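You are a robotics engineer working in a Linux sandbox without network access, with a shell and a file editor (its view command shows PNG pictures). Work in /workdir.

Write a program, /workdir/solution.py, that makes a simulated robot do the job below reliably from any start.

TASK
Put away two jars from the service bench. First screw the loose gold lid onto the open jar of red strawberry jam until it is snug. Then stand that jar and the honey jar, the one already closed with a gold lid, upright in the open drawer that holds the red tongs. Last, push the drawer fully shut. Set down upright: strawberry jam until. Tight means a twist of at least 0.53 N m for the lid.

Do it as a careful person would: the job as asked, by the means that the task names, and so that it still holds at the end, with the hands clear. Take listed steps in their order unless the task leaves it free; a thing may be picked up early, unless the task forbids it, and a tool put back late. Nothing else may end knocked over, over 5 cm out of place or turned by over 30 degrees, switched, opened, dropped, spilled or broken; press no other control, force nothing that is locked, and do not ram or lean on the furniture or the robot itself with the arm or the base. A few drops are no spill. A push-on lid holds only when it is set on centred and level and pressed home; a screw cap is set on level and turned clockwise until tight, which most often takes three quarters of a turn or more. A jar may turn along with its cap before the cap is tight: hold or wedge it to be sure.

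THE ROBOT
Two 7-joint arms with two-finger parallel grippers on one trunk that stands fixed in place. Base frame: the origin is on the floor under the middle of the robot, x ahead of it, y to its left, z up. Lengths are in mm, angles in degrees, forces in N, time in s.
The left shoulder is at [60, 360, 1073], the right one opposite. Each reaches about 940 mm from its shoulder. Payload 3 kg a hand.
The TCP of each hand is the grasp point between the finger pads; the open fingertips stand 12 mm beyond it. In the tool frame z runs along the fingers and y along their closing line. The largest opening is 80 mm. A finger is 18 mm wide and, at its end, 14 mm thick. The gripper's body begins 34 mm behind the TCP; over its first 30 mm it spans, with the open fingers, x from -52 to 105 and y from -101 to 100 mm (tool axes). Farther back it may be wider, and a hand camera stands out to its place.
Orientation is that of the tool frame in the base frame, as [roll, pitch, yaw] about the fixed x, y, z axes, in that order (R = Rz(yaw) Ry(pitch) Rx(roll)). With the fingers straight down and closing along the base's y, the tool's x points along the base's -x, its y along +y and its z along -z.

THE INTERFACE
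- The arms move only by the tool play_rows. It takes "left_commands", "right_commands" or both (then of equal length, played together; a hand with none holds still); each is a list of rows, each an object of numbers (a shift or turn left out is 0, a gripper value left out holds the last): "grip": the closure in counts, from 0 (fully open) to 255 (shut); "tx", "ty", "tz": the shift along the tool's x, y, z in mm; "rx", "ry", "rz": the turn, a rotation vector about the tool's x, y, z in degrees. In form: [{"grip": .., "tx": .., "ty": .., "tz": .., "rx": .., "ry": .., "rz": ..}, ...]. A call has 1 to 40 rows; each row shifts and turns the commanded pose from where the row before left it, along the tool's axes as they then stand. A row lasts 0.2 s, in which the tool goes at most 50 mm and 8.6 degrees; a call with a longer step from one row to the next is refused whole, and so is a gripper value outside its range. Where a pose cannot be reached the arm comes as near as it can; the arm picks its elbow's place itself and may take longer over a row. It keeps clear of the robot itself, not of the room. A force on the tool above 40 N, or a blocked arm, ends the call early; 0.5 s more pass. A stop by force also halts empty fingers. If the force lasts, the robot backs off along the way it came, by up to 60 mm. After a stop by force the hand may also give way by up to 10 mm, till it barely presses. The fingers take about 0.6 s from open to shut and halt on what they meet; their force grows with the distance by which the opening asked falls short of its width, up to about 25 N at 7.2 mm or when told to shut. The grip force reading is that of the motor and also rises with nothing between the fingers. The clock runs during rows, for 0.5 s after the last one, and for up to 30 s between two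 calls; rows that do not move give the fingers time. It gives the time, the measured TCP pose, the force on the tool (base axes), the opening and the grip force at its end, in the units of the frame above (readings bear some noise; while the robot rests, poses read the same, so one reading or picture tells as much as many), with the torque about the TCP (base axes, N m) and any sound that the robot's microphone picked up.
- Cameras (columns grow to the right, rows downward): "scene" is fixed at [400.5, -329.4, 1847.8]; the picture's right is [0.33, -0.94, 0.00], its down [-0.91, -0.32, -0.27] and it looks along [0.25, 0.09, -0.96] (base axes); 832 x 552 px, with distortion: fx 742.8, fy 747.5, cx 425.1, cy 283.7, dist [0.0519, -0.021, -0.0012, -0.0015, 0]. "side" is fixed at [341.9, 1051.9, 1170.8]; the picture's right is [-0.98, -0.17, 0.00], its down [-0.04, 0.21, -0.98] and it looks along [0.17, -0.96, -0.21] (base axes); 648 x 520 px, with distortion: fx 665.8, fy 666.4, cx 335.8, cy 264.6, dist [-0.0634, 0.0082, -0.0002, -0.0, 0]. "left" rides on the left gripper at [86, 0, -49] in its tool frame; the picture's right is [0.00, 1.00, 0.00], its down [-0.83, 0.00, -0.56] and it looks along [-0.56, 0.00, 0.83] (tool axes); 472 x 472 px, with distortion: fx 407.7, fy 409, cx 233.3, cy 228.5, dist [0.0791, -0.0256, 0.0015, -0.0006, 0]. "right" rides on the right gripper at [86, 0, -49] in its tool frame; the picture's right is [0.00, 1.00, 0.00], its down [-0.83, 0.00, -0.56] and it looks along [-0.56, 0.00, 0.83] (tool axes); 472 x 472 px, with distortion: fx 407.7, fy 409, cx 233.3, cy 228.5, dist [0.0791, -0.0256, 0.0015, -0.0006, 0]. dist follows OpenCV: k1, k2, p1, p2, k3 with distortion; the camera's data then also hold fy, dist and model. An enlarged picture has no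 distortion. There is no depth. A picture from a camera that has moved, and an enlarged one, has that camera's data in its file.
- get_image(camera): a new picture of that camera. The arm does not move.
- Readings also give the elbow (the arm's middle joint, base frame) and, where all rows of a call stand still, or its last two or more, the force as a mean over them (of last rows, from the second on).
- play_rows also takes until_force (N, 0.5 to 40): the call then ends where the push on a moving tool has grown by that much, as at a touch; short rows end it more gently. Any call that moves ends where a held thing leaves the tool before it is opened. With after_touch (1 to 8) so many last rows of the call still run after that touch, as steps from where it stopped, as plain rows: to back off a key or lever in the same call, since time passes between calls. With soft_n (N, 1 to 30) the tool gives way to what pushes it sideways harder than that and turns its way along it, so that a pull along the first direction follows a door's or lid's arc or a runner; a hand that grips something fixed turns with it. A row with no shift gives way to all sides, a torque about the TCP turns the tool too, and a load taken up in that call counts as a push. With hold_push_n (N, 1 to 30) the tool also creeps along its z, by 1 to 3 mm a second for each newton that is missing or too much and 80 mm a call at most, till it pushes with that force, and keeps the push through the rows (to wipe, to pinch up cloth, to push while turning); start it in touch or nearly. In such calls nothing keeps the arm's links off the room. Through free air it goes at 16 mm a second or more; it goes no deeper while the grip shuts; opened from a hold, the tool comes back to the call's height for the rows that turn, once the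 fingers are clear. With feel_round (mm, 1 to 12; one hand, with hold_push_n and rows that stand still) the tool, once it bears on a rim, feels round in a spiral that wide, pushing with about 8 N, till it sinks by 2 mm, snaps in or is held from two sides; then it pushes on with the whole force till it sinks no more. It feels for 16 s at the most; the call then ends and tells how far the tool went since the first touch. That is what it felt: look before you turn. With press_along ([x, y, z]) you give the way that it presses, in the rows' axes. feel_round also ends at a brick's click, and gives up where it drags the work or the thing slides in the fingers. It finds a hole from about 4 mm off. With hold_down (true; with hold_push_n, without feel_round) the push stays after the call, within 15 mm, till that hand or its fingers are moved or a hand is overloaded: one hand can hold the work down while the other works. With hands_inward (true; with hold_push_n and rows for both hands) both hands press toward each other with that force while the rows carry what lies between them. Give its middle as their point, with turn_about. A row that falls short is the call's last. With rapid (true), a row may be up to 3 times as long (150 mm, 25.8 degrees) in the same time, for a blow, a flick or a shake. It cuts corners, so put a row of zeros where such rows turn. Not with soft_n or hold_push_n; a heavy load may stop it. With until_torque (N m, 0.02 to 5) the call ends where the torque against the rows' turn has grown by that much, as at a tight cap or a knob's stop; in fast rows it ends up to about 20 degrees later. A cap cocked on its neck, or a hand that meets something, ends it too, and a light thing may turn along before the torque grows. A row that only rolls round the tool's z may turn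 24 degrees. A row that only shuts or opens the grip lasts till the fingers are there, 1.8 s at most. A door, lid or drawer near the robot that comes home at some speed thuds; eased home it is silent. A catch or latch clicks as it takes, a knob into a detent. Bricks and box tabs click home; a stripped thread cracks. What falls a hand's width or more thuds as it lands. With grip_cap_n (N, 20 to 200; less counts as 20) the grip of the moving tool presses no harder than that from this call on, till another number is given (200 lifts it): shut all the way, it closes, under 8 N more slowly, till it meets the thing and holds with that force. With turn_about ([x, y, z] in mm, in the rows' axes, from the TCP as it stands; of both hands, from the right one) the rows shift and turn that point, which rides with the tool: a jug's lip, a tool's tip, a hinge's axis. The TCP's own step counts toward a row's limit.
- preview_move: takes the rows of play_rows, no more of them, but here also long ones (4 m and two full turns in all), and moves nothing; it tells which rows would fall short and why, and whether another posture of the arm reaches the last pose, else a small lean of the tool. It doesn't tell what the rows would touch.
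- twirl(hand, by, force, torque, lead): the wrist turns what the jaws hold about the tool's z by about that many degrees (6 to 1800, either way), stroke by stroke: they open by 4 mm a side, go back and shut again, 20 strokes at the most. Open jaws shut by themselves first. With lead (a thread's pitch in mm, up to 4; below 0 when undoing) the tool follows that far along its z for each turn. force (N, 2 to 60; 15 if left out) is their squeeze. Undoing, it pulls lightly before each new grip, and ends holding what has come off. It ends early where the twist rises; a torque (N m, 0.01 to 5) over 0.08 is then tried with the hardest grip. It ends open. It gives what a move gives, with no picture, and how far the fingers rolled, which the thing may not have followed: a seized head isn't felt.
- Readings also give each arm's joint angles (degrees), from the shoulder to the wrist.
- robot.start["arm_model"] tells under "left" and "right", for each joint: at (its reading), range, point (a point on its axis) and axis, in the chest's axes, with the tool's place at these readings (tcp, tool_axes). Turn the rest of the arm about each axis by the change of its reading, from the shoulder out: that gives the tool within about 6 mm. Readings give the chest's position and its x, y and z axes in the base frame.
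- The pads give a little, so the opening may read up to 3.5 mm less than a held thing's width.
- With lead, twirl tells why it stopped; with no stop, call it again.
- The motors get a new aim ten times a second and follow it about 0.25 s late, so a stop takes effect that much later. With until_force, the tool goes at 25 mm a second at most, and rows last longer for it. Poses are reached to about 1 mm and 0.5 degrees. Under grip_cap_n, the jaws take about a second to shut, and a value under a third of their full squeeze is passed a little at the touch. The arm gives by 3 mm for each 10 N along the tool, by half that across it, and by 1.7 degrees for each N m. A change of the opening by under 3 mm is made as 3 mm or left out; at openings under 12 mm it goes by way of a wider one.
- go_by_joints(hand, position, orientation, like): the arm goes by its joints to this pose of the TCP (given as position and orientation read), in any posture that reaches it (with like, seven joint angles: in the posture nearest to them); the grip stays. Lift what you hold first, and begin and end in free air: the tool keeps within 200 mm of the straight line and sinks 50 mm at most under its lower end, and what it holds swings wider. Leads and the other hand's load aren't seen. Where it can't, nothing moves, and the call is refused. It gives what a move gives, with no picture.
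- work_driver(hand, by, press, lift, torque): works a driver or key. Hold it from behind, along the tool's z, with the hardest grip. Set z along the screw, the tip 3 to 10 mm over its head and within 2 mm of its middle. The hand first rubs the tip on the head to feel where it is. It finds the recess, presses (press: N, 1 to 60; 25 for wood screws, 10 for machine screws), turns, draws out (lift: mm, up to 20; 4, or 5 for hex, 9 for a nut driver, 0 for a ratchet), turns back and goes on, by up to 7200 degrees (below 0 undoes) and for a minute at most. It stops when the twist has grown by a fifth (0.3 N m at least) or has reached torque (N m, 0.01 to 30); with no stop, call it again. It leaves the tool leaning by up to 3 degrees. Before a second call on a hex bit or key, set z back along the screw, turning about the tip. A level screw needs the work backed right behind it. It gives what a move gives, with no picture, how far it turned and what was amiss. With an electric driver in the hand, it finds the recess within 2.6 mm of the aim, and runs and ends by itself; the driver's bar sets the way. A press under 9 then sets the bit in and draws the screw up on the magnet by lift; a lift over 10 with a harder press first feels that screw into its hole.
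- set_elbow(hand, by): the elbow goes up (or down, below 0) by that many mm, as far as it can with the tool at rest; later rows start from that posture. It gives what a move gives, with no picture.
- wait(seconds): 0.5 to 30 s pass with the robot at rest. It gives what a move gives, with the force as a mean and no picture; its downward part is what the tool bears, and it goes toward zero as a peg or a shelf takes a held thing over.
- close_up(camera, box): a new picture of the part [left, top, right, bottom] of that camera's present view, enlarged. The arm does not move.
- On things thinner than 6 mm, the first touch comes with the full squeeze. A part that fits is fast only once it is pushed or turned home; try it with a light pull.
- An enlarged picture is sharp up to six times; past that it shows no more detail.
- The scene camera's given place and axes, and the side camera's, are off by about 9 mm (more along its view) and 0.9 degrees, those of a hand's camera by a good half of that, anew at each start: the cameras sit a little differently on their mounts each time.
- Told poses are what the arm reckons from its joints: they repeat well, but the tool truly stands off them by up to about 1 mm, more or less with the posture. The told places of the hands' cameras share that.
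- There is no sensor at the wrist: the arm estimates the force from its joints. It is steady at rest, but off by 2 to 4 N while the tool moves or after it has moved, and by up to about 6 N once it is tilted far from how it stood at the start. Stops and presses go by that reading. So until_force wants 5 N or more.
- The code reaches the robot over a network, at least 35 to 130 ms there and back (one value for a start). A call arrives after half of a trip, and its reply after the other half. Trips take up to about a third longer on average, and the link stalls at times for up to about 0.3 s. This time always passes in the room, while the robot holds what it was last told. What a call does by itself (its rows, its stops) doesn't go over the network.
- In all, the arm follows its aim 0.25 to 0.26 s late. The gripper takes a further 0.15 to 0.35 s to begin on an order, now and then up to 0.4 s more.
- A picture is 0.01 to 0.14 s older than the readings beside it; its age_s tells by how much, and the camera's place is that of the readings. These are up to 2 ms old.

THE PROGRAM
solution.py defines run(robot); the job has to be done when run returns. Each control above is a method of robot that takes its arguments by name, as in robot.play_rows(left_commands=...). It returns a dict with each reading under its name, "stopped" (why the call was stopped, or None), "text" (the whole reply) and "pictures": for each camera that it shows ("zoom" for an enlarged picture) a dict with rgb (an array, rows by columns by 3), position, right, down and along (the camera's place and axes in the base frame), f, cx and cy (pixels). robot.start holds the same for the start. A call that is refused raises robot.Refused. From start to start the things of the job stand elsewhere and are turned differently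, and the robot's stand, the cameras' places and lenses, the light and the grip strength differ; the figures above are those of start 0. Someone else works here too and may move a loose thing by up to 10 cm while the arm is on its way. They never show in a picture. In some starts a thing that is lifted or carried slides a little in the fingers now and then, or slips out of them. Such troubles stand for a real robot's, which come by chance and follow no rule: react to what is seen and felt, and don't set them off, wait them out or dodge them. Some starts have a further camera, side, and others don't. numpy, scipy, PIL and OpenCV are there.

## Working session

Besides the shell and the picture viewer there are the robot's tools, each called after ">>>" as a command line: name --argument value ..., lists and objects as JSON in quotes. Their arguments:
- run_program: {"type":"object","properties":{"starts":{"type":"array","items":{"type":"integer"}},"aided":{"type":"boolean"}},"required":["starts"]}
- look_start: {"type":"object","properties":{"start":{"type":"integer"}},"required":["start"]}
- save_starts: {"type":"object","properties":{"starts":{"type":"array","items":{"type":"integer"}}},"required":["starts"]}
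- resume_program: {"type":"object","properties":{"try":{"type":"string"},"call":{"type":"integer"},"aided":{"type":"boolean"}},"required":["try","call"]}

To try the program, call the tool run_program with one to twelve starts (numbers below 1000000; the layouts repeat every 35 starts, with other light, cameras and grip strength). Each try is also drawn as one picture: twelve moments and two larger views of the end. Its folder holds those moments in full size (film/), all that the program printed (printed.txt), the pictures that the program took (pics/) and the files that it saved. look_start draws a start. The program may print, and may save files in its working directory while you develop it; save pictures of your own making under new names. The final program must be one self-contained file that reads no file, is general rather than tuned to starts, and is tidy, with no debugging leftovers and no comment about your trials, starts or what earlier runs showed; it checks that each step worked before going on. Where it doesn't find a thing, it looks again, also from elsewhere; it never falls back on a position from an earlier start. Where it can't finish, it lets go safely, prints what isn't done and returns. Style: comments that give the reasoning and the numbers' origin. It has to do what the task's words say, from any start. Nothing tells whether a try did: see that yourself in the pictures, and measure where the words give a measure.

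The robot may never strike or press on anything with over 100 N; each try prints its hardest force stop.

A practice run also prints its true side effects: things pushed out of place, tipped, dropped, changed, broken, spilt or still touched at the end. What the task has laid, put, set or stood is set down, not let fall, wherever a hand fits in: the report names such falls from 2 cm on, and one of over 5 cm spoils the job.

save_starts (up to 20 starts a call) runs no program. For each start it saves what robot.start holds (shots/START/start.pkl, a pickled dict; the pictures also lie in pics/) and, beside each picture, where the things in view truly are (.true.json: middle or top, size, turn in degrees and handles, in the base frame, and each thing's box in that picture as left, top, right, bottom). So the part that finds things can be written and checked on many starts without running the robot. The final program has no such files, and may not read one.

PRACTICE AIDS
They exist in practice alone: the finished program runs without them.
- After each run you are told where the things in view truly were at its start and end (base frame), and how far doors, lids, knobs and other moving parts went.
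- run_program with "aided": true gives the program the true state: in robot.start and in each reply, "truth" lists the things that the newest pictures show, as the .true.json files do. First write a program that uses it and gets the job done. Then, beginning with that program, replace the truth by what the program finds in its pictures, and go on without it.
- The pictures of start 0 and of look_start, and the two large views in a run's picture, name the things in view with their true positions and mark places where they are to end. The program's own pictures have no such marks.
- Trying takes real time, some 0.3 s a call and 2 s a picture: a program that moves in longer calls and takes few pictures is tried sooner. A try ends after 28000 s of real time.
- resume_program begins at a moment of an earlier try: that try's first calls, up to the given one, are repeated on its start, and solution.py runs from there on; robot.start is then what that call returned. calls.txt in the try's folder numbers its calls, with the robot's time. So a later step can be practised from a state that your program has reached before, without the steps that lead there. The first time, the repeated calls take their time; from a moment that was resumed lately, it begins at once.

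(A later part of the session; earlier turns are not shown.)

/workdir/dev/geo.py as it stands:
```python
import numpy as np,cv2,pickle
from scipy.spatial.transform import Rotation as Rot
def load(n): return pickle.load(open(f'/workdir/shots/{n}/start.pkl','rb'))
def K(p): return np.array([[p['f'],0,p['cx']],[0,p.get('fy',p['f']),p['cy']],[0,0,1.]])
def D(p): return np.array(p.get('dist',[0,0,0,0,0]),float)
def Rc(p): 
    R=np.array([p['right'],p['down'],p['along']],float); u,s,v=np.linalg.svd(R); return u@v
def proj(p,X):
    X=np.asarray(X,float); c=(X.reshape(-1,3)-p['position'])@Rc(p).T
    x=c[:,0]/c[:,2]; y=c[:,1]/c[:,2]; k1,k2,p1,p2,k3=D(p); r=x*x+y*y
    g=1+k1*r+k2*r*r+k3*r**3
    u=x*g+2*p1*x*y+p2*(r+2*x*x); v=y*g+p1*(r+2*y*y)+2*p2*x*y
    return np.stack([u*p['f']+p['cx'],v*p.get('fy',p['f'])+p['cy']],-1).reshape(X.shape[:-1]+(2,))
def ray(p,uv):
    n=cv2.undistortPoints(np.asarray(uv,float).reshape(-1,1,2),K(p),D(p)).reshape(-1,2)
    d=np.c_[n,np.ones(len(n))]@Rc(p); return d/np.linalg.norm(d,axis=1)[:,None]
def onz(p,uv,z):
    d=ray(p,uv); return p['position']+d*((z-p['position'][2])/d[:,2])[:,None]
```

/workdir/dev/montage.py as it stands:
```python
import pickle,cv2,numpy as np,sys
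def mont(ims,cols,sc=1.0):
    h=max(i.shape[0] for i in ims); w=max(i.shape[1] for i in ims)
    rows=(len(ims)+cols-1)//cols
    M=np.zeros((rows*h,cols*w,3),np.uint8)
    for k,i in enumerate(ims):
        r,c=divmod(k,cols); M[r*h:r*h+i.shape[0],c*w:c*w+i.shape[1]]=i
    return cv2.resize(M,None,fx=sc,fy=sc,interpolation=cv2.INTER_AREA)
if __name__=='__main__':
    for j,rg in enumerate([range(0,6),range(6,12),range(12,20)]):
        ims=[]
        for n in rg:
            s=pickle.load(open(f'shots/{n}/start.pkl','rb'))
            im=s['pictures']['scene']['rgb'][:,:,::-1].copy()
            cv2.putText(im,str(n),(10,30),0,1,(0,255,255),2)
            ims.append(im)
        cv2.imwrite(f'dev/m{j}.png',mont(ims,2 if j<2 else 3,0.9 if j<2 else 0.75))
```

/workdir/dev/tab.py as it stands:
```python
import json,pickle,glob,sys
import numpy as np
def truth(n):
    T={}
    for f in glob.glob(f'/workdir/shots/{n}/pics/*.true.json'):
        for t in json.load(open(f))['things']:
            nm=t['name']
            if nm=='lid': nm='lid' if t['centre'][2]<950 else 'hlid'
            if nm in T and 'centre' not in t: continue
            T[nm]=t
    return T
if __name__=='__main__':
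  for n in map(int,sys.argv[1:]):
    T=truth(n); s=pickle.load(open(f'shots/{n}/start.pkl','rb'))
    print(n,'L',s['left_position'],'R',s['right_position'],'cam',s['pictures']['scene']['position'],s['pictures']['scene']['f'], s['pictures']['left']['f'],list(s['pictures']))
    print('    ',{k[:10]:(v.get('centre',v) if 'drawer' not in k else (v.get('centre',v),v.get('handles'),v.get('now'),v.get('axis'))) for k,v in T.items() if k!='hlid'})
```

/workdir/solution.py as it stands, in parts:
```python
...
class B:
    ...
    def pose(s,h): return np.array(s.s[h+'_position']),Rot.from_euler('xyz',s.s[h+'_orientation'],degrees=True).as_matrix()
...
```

View /workdir/dev/a.png

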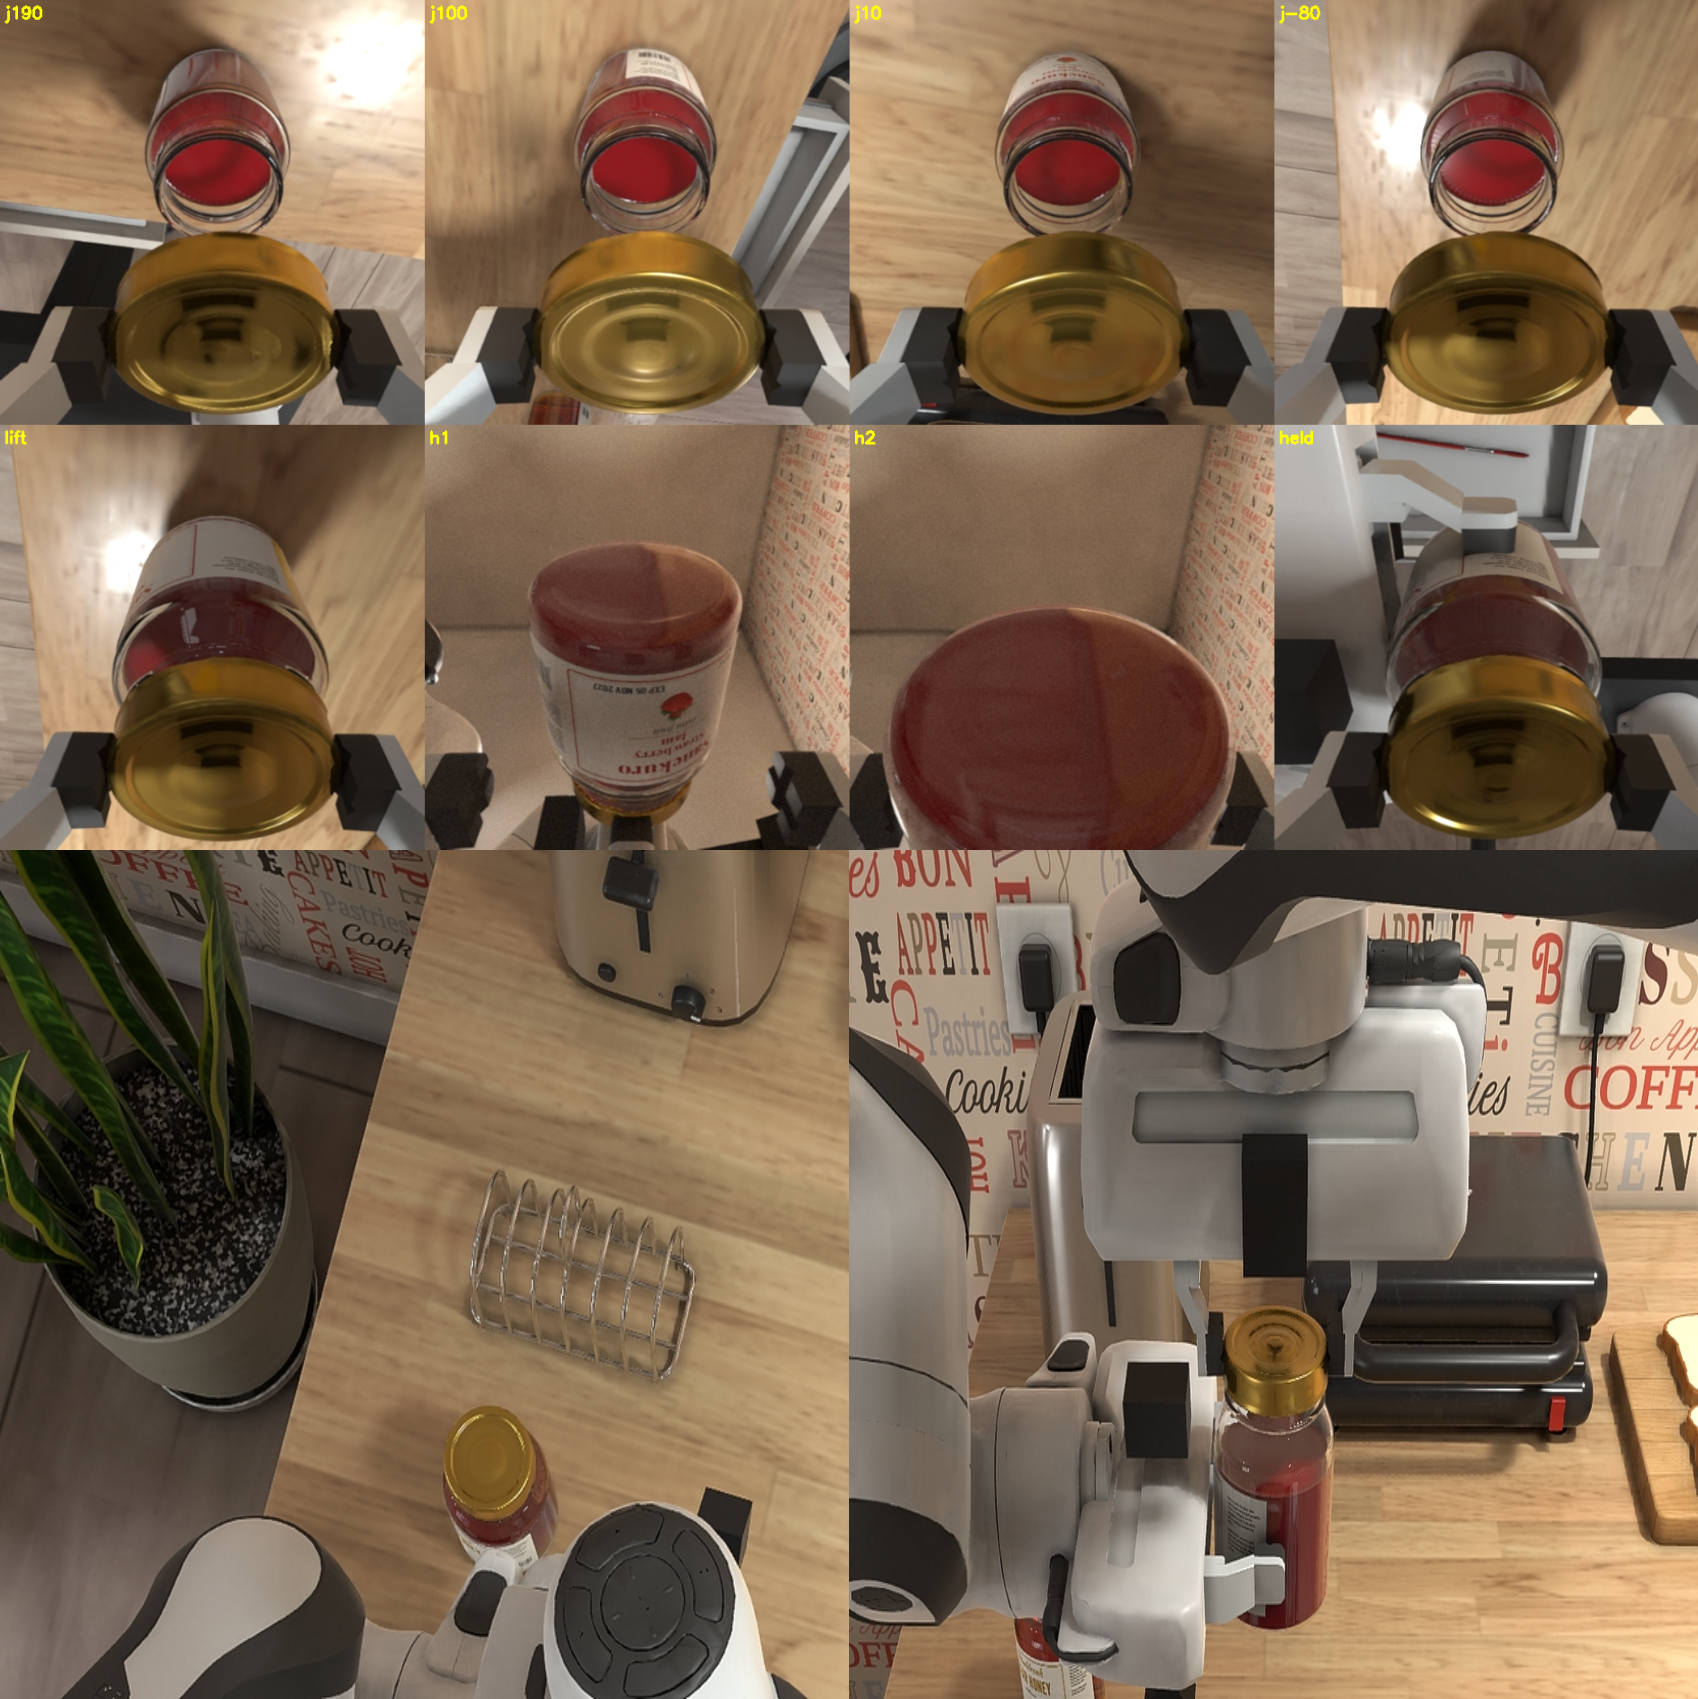

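```bash
cd /workdir; python3 - <<'E'
import sys,glob; sys.path.insert(0,'/workdir/dev')
from geo import *
from tab import truth
from montage import mont
out=[]
for n,cam in [(1,'scene'),(18,'scene'),(24,'scene'),(14,'scene'),(19,'scene'),(30,'scene')]:
    s=load(n); p=s['pictures'][cam]; T=truth(n); d=[v for k,v in T.items() if k.startswith('second')][0]
    a=-np.array(d['axis']); a/=np.linalg.norm(a); l=np.array([-a[1],a[0],0]); o=np.array(d['handles'][0])+235*a; o[2]=0
    for z in (900,):
        U,V=np.meshgrid(np.arange(1400,-400,-4.),np.arange(800,-1000,-4.))
        X=o+V[...,None]*a+U[...,None]*l+[0,0,z]
        uv=proj(p,X).astype(np.float32); im=cv2.remap(p['rgb'][:,:,::-1],uv[...,0],uv[...,1],1)
        im[((X-p['position'])@p['along'])<0.5*np.linalg.norm(X-p['position'],axis=-1)]=0
        for u in range(-200,1400,200): cv2.putText(im,str(u),((1400-u)//4,12),0,.35,(0,255,255)); cv2.line(im,((1400-u)//4,0),((1400-u)//4,450),(0,120,120))
        for v in range(-800,800,200): cv2.putText(im,str(v),(0,(800-v)//4),0,.35,(0,255,255))
        out.append(im)
cv2.imwrite('dev/a.png',mont(out,3))
E
```

```text
Traceback (most recent call last):
  File "<stdin>", line 8, in <module>
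KeyError: 'axis'
```

View /workdir/dev/a.png

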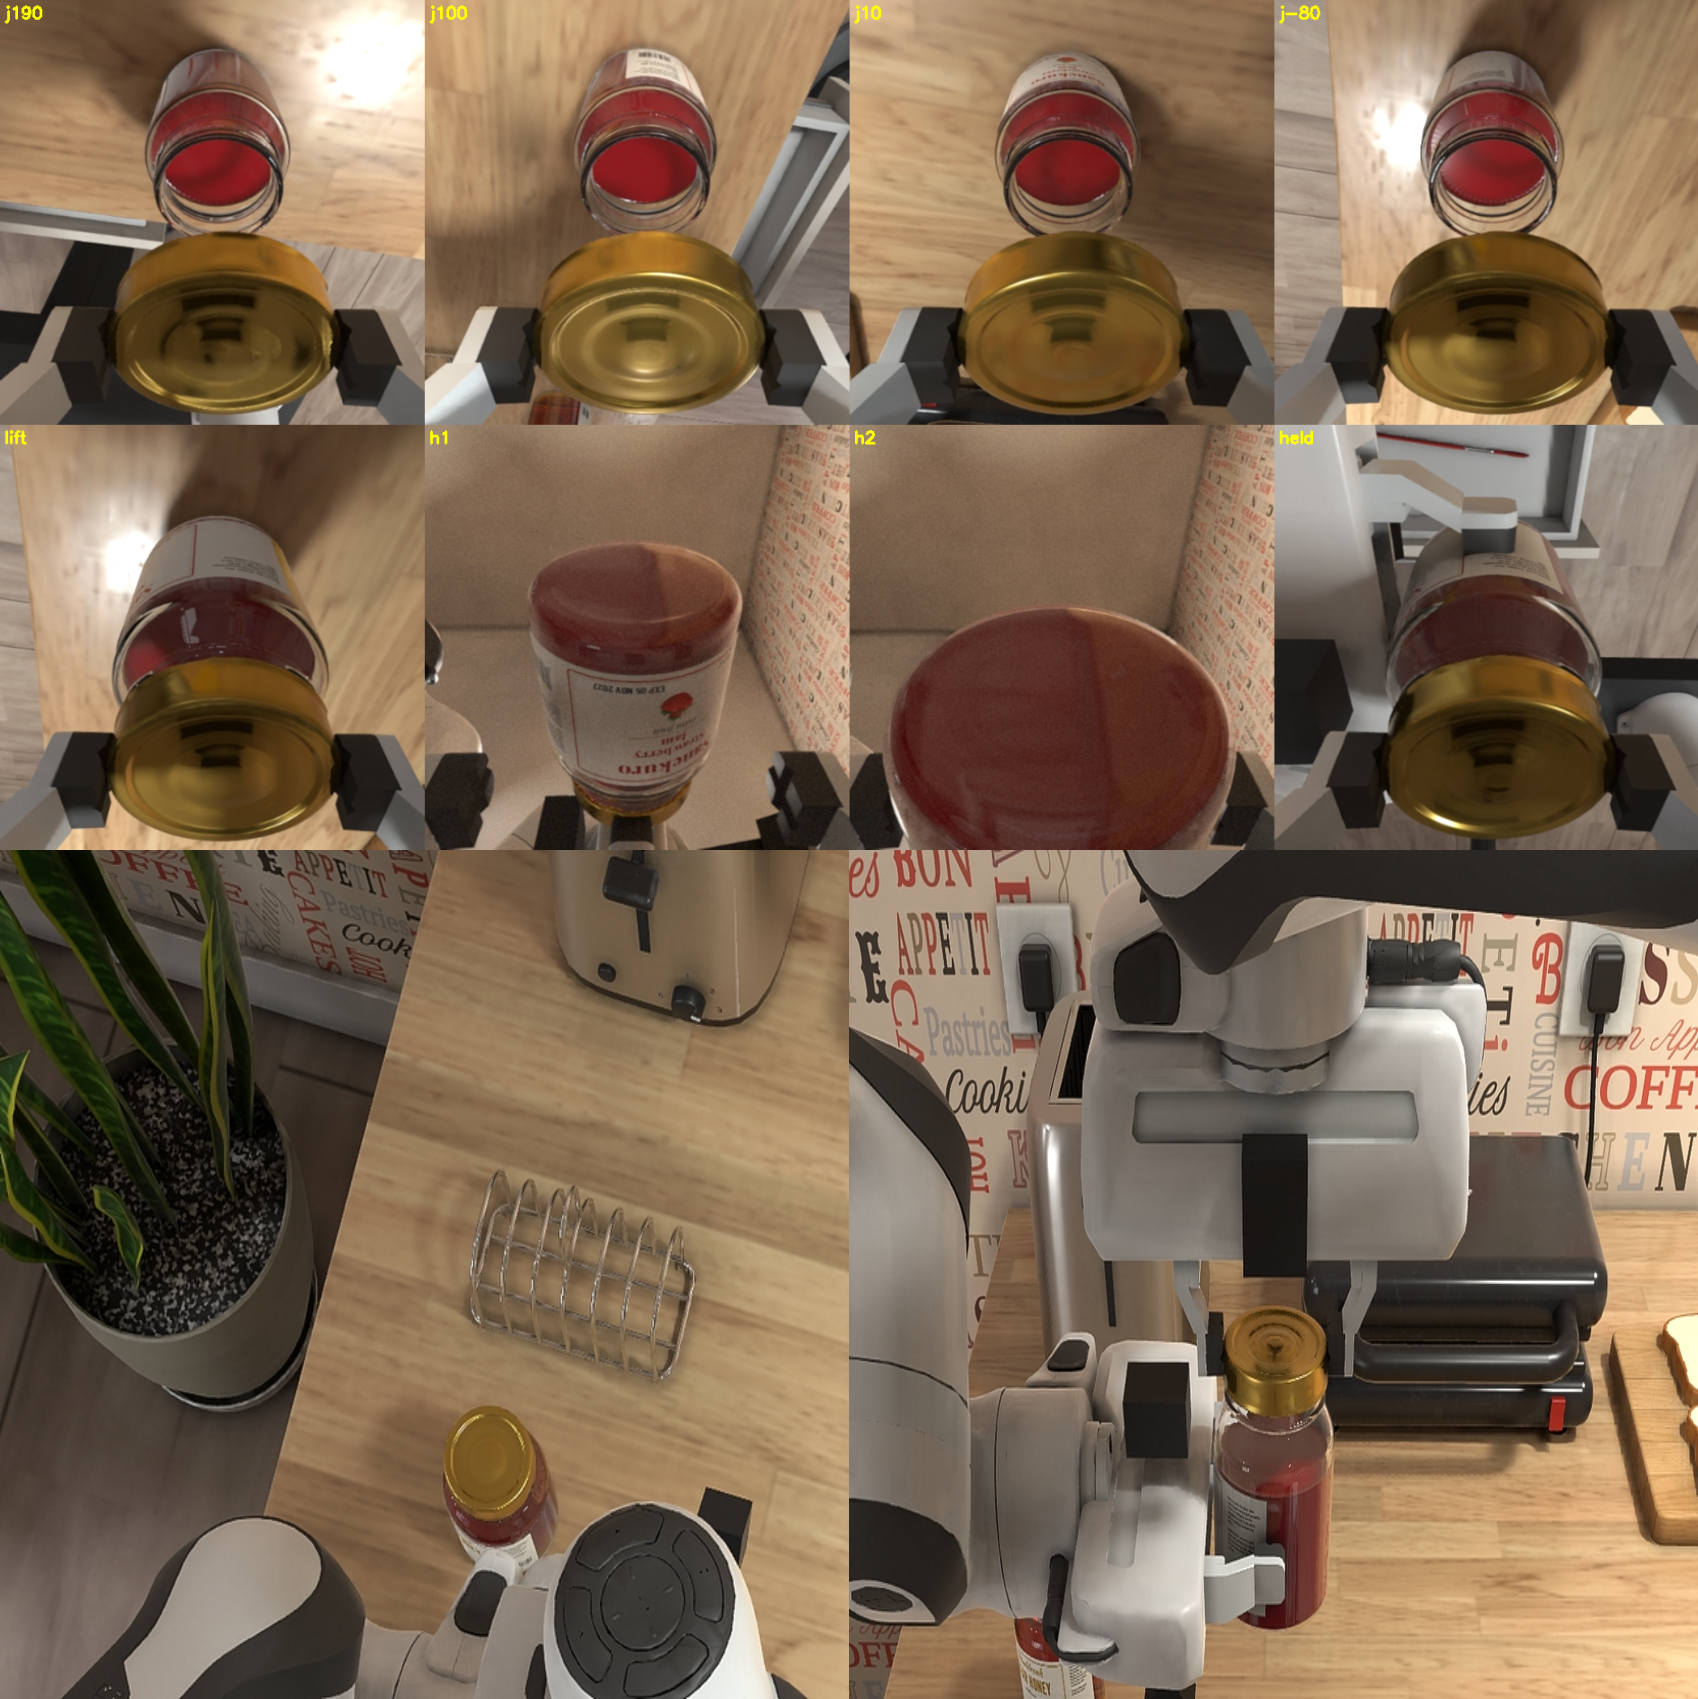

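```bash
cd /workdir; python3 - <<'E'
import sys,glob; sys.path.insert(0,'/workdir/dev')
from geo import *
np.set_printoptions(suppress=True,precision=0)
# shelf board front corners in start 1 (scene), at several guessed heights; the right one gives the same y for every board
p=load(1)['pictures']['scene']
for name,uv in [('top board far',(122,72)),('top board near',(0,190)),('bottom far',(215,270)),('bottom near',(140,355))]:
    print(name,[onz(p,[uv],z)[0] for z in (100,500,900,1000)])
p=load(14)['pictures']['scene']
print('14 top board corner',[onz(p,[((1718-1248)/.75,40/.75)],z)[0] for z in (800,900,1000)])
p=load(19)['pictures']['scene']
print('19 ',[onz(p,[((862-624)/.75,(885-828)/.75)],z)[0] for z in (100,500,900,1000)])
E
```

```text
top board far [array([3364., 2742.,  100.]), array([2379., 1958.,  500.]), array([1394., 1174.,  900.]), array([1147.,  978., 1000.])]
top board near [array([1705., 2595.,  100.]), array([1194., 1853.,  500.]), array([ 684., 1111.,  900.]), array([ 556.,  926., 1000.])]
bottom far [array([1106., 1088.,  100.]), array([767., 777., 500.]), array([427., 466., 900.]), array([ 343.,  389., 1000.])]
bottom near [array([ 632., 1216.,  100.]), array([428., 869., 500.]), array([224., 521., 900.]), array([ 174.,  435., 1000.])]
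14 top board corner [array([ 712., 1383.,  800.]), array([ 744., 1170.,  900.]), array([ 775.,  957., 1000.])]
19  [array([ 724., 1771.,  100.]), array([ 677., 1192.,  500.]), array([630., 613., 900.]), array([ 618.,  468., 1000.])]
```

```bash
cd /workdir; mkdir -p src; cat > src/a_head.py <<'E'
"""Screw the lid onto the jam jar, stand both jars in the drawer, push the drawer shut.

One hand sets the lid on the standing jar and runs it down the thread while pressing
the jar onto the bench.  It then lifts the jar into the other hand, which holds the
glass while the lid is tightened against a measured torque.  Things beyond the reach
of an upright hand are first brought nearer with a leaning one.

Lengths are in mm, angles in degrees, forces in N, all in the robot's base frame.
"""
from collections import namedtuple

import cv2
import numpy as np
from scipy.optimize import minimize
from scipy.spatial.transform import Rotation

UP = np.array([0.0, 0.0, 1.0])

# The bench and its drawer, triangulated from hand-camera pictures.
BENCH_Z = 900.0
SLAB_Z = 860.0          # underside of the worktop
BENCH_END = 265.0       # left end of the worktop, from the drawer's middle
FLOOR_Z = 610.0         # inside of the drawer
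WALL_Z = 683.0          # top of the drawer's walls
PANEL_Z = 719.0         # top of its front panel
HANDLE_Z = 645.0
# Depths behind the outer face of the front panel.
HANDLE_DEPTH = -39.0    # axis of the 12 mm bar
PANEL_DEPTH = 17.0
WALL_DEPTH = 30.0       # inner face of the front wall
OVERHANG = 43.0         # the worktop's edge stands this far before a shut panel
# Half widths.
HANDLE_HALF, INNER_HALF, OUTER_HALF, PANEL_HALF = 100.0, 207.0, 219.0, 245.0

# The things.  `top` is the height of the lid's top or of the jar's rim, `width` the
# diameter there, and `grip` the height of the TCP when the pads span that part.
Shape = namedtuple("Shape", "top width grip")
LID = Shape(top=14.0, width=60.5, grip=15.0)        # fingertips 3 mm off the bench
OPEN_JAM = Shape(top=103.0, width=55.0, grip=99.0)
SHUT_JAM = Shape(top=107.0, width=60.5, grip=104.0)
HONEY = Shape(top=99.0, width=59.5, grip=96.0)
LID_HEIGHT = 14.0
JAR_RADIUS = 36.0


class Trouble(Exception):
    """A step did not work; the job looks again and retries."""


def unit(bearing):
    """Level unit vector at this angle from the x axis."""
    return np.array([np.cos(np.radians(bearing)), np.sin(np.radians(bearing)), 0.0])


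def at_height(point, z):
    return np.array([point[0], point[1], z], float)


def apart(a, b):
    """Level distance between two points."""
    return float(np.hypot(a[0] - b[0], a[1] - b[1]))


def circle(centre, radius, count):
    turn = np.linspace(0, 2 * np.pi, count, endpoint=False)
    return centre + radius * np.stack([np.cos(turn), np.sin(turn), 0 * turn], -1)


class Drawer(namedtuple("Drawer", "origin bearing edge")):
    """Middle of the front panel's outer face (on the floor), the direction in which
    the drawer shuts, and the depth of the worktop's edge behind that face."""

    def point(self, depth, left, z):
        depth, left, z = (np.asarray(v, float)[..., None] for v in (depth, left, z))
        return (self.origin + depth * unit(self.bearing)
                + left * unit(self.bearing + 90) + z * UP)

    def local(self, point):
        """Depth and leftward offset of a point."""
        offset = point - self.origin
        return offset @ unit(self.bearing), offset @ unit(self.bearing + 90)


E
cat > src/c_arm.py <<'E'
# ----------------------------------------------------------------------------- arms

# From the arm model: the wrist's centre lies 207 mm behind the TCP and 88 mm off the
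# tool's axis, and at most 719 mm from the shoulder.  The limits keep the elbow bent.
WRIST_BEHIND, WRIST_ASIDE = 207.0, 88.0
EASY_STRETCH, FULL_STRETCH = 695.0, 713.0
LEAST_STRETCH = 400.0   # nearer than this, a leaning hand runs joint 6 into its stop
# The hand as boxes in the tool frame (low corner, high corner): open fingers, body,
# the block on its back, camera with stalk, last link.
HAND_BOXES = np.array([[[-10, -62, -34], [10, 62, 12]],
                       [[-31, -101, -100], [31, 101, -34]],
                       [[-52, -15, -80], [0, 15, -40]],
                       [[0, -16, -100], [110, 16, -34]],
                       [[-55, -100, -300], [55, 100, -100]]], float)
# The two links before the last lie on the shoulder's side however the hand is spun.
WRIST_BOX = np.array([[0, -95, -270], [150, 95, -145]], float)
TOUCH = 7.0             # clear of the 2 to 4 N error of the moving force estimate


def attitude(bearing, lean=0.0, spin=0.0):
    """Tool axes: fingers leaning from straight down toward `bearing`, the hand spun
    anticlockwise about them.  An upright hand's camera looks toward bearing + spin."""
    return Rotation.from_euler("ZYZ", [bearing, 180.0 - lean, -spin], degrees=True).as_matrix()


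def hand_clearance(position, angles, points):
    """Least distance between the hand at this pose and any of the points."""
    def to_box(local, box):
        outside = np.maximum(np.maximum(box[0] - local, local - box[1]), 0)
        return np.linalg.norm(outside, axis=1).min()

    if not len(points):
        return np.inf
    local = (points - position) @ attitude(*angles)
    unspun = (points - position) @ attitude(*angles[:2])
    return min(to_box(unspun, WRIST_BOX), *(to_box(local, box) for box in HAND_BOXES))


class Arm:
    """One arm.  Poses are a TCP position and the angles that `attitude` takes; the
    angles are not wrapped, so they also say which way round the wrist turns."""

    def __init__(self, robot, readings, name):
        self.robot, self.readings, self.name = robot, readings, name
        # The arms mirror each other.  Joint 7 lets the right hand spin from -119 to 209
        # degrees off its bearing from the shoulder, the left hand from -209 to 119.
        self.side = 1.0 if name == "right" else -1.0
        model = robot.start["arm_model"][name]
        self.shoulder = np.add(robot.start["chest position"], model["point"][1])
        view = -self.axes[:, 0]
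        self.angles = np.array([np.degrees(np.arctan2(view[1], view[0])), 0.0, 0.0])
        self.camera_error = np.zeros(4)
        self.load = None        # name of the thing in the fingers

    def read(self, what):
        return np.array(self.readings[f"{self.name}_{what}"], float)

    @property
    def position(self):
        return self.read("position")

    @property
    def axes(self):
        return Rotation.from_euler("xyz", self.read("orientation"), degrees=True).as_matrix()

    def bearing_to(self, point):
        offset = point[:2] - self.shoulder[:2]
        return float(np.degrees(np.arctan2(offset[1], offset[0])))

    def stretch(self, position, angles=(0.0, 0.0, 0.0)):
        """Distance from the shoulder to the wrist's centre at this pose."""
        fingers = attitude(*angles)[:, 2]
        offset = position - WRIST_BEHIND * fingers - self.shoulder
        along = offset @ fingers
        return float(np.hypot(along, np.linalg.norm(offset - along * fingers) - WRIST_ASIDE))

    def drawn_in(self, position, angles=(0.0, 0.0, 0.0)):
        """The position, moved toward the shoulder as far as the reach demands."""
        while self.stretch(position, angles) > FULL_STRETCH:
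            position = position - 2.0 * unit(self.bearing_to(position))
        return position

    def play(self, rows, **options):
        """Play rows, 40 to a call; tell why they were stopped, if they were."""
        for first in range(0, len(rows), 40):
            reply = self.robot.play_rows(
                **{f"{self.name}_commands": rows[first:first + 40]}, **options)
            self.readings.update(reply)
            if reply["stopped"]:
                return reply["stopped"]
        return None

    def go(self, position, angles=None, step=40.0, **options):
        """Go straight to a pose in steps of at most `step` mm; tell why it stopped early."""
        start, first = self.position, self.angles
        last = first if angles is None else np.array(angles, float)
        # What the present attitude lacks of its nominal one is made up along the way.
        lack = Rotation.from_matrix(attitude(*first).T @ self.axes).as_rotvec()
        swing = abs(last[1] - first[1]) + np.degrees(np.linalg.norm(lack))
        if max(first[1], last[1]) > 0:
            swing += abs(last[0] - first[0]) + abs(last[2] - first[2])
        else:
            swing += abs(last[0] + last[2] - first[0] - first[2])
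        count = int(np.ceil(max(1, np.linalg.norm(position - start) / step, swing / 8.0)))
        # Shorter rows at both ends spare the load a jolt.
        shares = [0.35, 0.7] + [1.0] * (count - 2) + [0.7, 0.35] if count > 2 else [1.0] * count
        parts = np.cumsum([0.0] + shares) / sum(shares)
        places = [start + part * (position - start) for part in parts]
        turns = [first + part * (last - first) for part in parts]
        frames = [attitude(*turn) @ Rotation.from_rotvec((1 - part) * lack).as_matrix()
                  for turn, part in zip(turns, parts)]
        rows = []
        for i in range(len(shares)):
            shift = (places[i + 1] - places[i]) @ frames[i]
            turn = Rotation.from_matrix(frames[i].T @ frames[i + 1]).as_rotvec(degrees=True)
            rows.append(dict(zip(("tx", "ty", "tz", "rx", "ry", "rz"),
                                 map(float, (*shift, *turn)))))
        stopped = self.play(rows, **options)
        self.angles = last
        if stopped:
            misses = [np.linalg.norm(place - self.position) + 100 * np.linalg.norm(frame - self.axes)
                      for place, frame in zip(places, frames)]
            self.angles = turns[int(np.argmin(misses))]
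        return stopped

    def move(self, position, angles=None, step=40.0, within=3.0):
        """Go through free air and end `within` so many mm of the position."""
        if self.load:
            step = min(step, 28.0)
        for _ in range(3):
            stopped = self.go(position, angles, step)
            if stopped:
                raise Trouble(f"the {self.name} arm was stopped: {stopped}")
            if np.linalg.norm(position - self.position) <= within:
                return
        if np.linalg.norm(position - self.position) > max(within, 4.0):
            raise Trouble(f"the {self.name} arm cannot reach {np.round(position)}")

    def feel(self, position, force=TOUCH, step=4.0):
        """Creep to a position; tell whether something was touched on the way."""
        stopped = self.go(position, step=step, until_force=force)
        self.check_load()
        return bool(stopped)

    def spin(self, clockwise, rate, **options):
        """Turn about the fingers' axis, `rate` degrees a row; tell why it stopped early."""
        count = int(np.ceil(abs(clockwise) / rate))
        before = self.axes
        stopped = self.play([{"rz": clockwise / count}] * count, **options)
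        if stopped:
            clockwise = Rotation.from_matrix(before.T @ self.axes).as_rotvec(degrees=True)[2]
        self.angles = self.angles - [0.0, 0.0, clockwise]
        return stopped

    def open(self):
        self.play([{"grip": 0}])
        self.load = None

    def close(self):
        """Shut the fingers; give the width that they met."""
        self.play([{"grip": 255}])
        return float(self.read("opening"))

    def check_load(self):
        # Everything that is carried here is over 50 mm wide.
        if self.load and self.read("opening") < 45.0:
            raise Trouble(f"the {self.load} slipped out of the {self.name} hand")

    def look(self):
        picture = self.robot.get_image(camera=self.name)["pictures"][self.name]
        return View(picture, self.camera_error)


E
cat > dev/stub.py <<'E'
# ---- development stub: truth instead of vision
import pickle
LOG=[]; TR={'t':None}
class View:
    def __init__(s,picture,err): s.picture=picture
def tfind(name):
    T=TR['t']
    hon=[np.array(t['centre']) for t in T if t['name']=='honey jar']
    for t in T:
        if name=='jam' and t['name'].startswith('strawberry') or name=='honey' and t['name']=='honey jar': return t
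        if name=='lid' and t['name']=='lid' and 'size' in t and not(hon and np.linalg.norm(t['centre']-hon[0])<50): return t
        if name=='drawer' and t['name'].startswith('second') and 'axis' in t: return t
def tpos(name):
    t=tfind(name); return None if t is None else at_height(t['centre'],BENCH_Z)
E
cat > dev/spy.py <<'E'
# ---- development shim: logs calls and stores pictures with the truth
import pickle, sys
if 'TR' not in globals(): TR={'t':None}
SHOTS=[]
class Spy:
    def __init__(s,r): s.r=r; s.start=r.start; s.Refused=r.Refused; TR['t']=r.start.get('truth'); s.last=dict(r.start)
    def __getattr__(s,n):
        f=getattr(s.r,n)
        def g(**k):
            o=f(**k); fr=sys._getframe(1); st=[]
            while fr and fr.f_code.co_name not in('run','_run'): st.append(fr.f_code.co_name); fr=fr.f_back
            st='<'.join(x for x in st if x not in('play','go','<listcomp>','<genexpr>'))
            if o.get('truth'): TR['t']=o['truth']
            if 'left_position' in o: s.last=o
            if n in('get_image','close_up'):
                h=k['camera']; p=dict(list(o['pictures'].values())[0])
                SHOTS.append(dict(tag=st,cam=h,pic=p,truth=o.get('truth'),state={a:b for a,b in s.last.items() if a.startswith(('left','right','time'))}))
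                tt=[(t['name'][:3],[int(v) for v in t['centre']],t['yaw'],t['tilt']) for t in (o.get('truth') or []) if t['name'][:3] in('str','lid','hon') and 'yaw' in t]
                print('  PIC',len(SHOTS)-1,h,st,tt)
            elif 'left_position' in o:
                h='left' if 'left_commands' in k or k.get('hand')=='left' else 'right'
                snd=[l for l in o['text'].split('\n') if any(w in l for w in('sound','heard','thud','click','crack','short'))]
                print(f"  {o['time_s']:6.1f} {h[0]} {st}",o[h+'_position'],o[h+'_orientation'],'F',o[h+'_wrist_force'],'Tz',o[h+'_wrist_torque'][2],'op',o[h+'_opening'],o[h+'_grip_force'],'q',[int(v) for v in o[h+'_joint angles']],('STOP '+o['stopped'][:110]) if o['stopped'] else '',*snd)
            return o
        return g
_run=run
def run(robot):
    try: _run(Spy(robot))
    finally: pickle.dump(SHOTS,open('shots.pkl','wb'))
E
cat > dev/collect.py <<'E'
def run(robot):
    rd=dict(robot.start); L=Arm(robot,rd,'left'); R=Arm(robot,rd,'right'); arms=[R,L]
    park=lambda a:a.move(np.array([300,-a.side*500,1300.]),(0,0,0))
    for a in sorted(arms,key=lambda a:a.side*a.position[1]):
        a.move(a.drawn_in(at_height(a.position,1300))); park(a)
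    for a in arms:
        for h in (-35,0,35):
            a.move(np.array([420,-a.side*300,1340.]),(a.side*h,0,0)); a.look()
        park(a)
    t=tfind('drawer'); ax=-np.array(t['axis']); b=np.degrees(np.arctan2(ax[1],ax[0])); D=Drawer(at_height(t['handles'][0],0)+39*unit(b),b,197)
    a=min(arms,key=lambda a:apart(a.shoulder,D.origin))
    a.move(D.point(90,0,1130),(b,-22,0)); a.look(); park(a)
    for name,sh in (('lid',LID),('jam',OPEN_JAM),('honey',HONEY)):
        P=tpos(name); a=min(arms,key=lambda a:apart(a.shoulder,P)); psi=a.bearing_to(P)
        z=1060 if name=='lid' else 1080
        if a.stretch(at_height(P,z))<=FULL_STRETCH:
            for sp in (0,180):
                a.move(at_height(P,z),(psi,0,a.side*sp),within=1); a.look(); P=tpos(name)
                if a.stretch(at_height(P,z))>FULL_STRETCH: break
        else:
            G=P+UP*sh.grip
            for lean in (15,30,45,55,62):
                if a.stretch(G,(psi,lean,0))<EASY_STRETCH: break
            ang=(psi,lean,a.side*180); Q=G-70*attitude(*ang)[:,2]+UP*30; Q[2]=max(Q[2],1060)
            a.move(a.drawn_in(at_height(Q,1200),ang),ang); a.move(a.drawn_in(Q,ang)); a.look()
        a.move(a.drawn_in(at_height(a.position,1200),a.angles)); park(a)
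E
cat src/a_head.py dev/stub.py src/c_arm.py dev/collect.py dev/spy.py > solution.py
```

```text
(no output)
```

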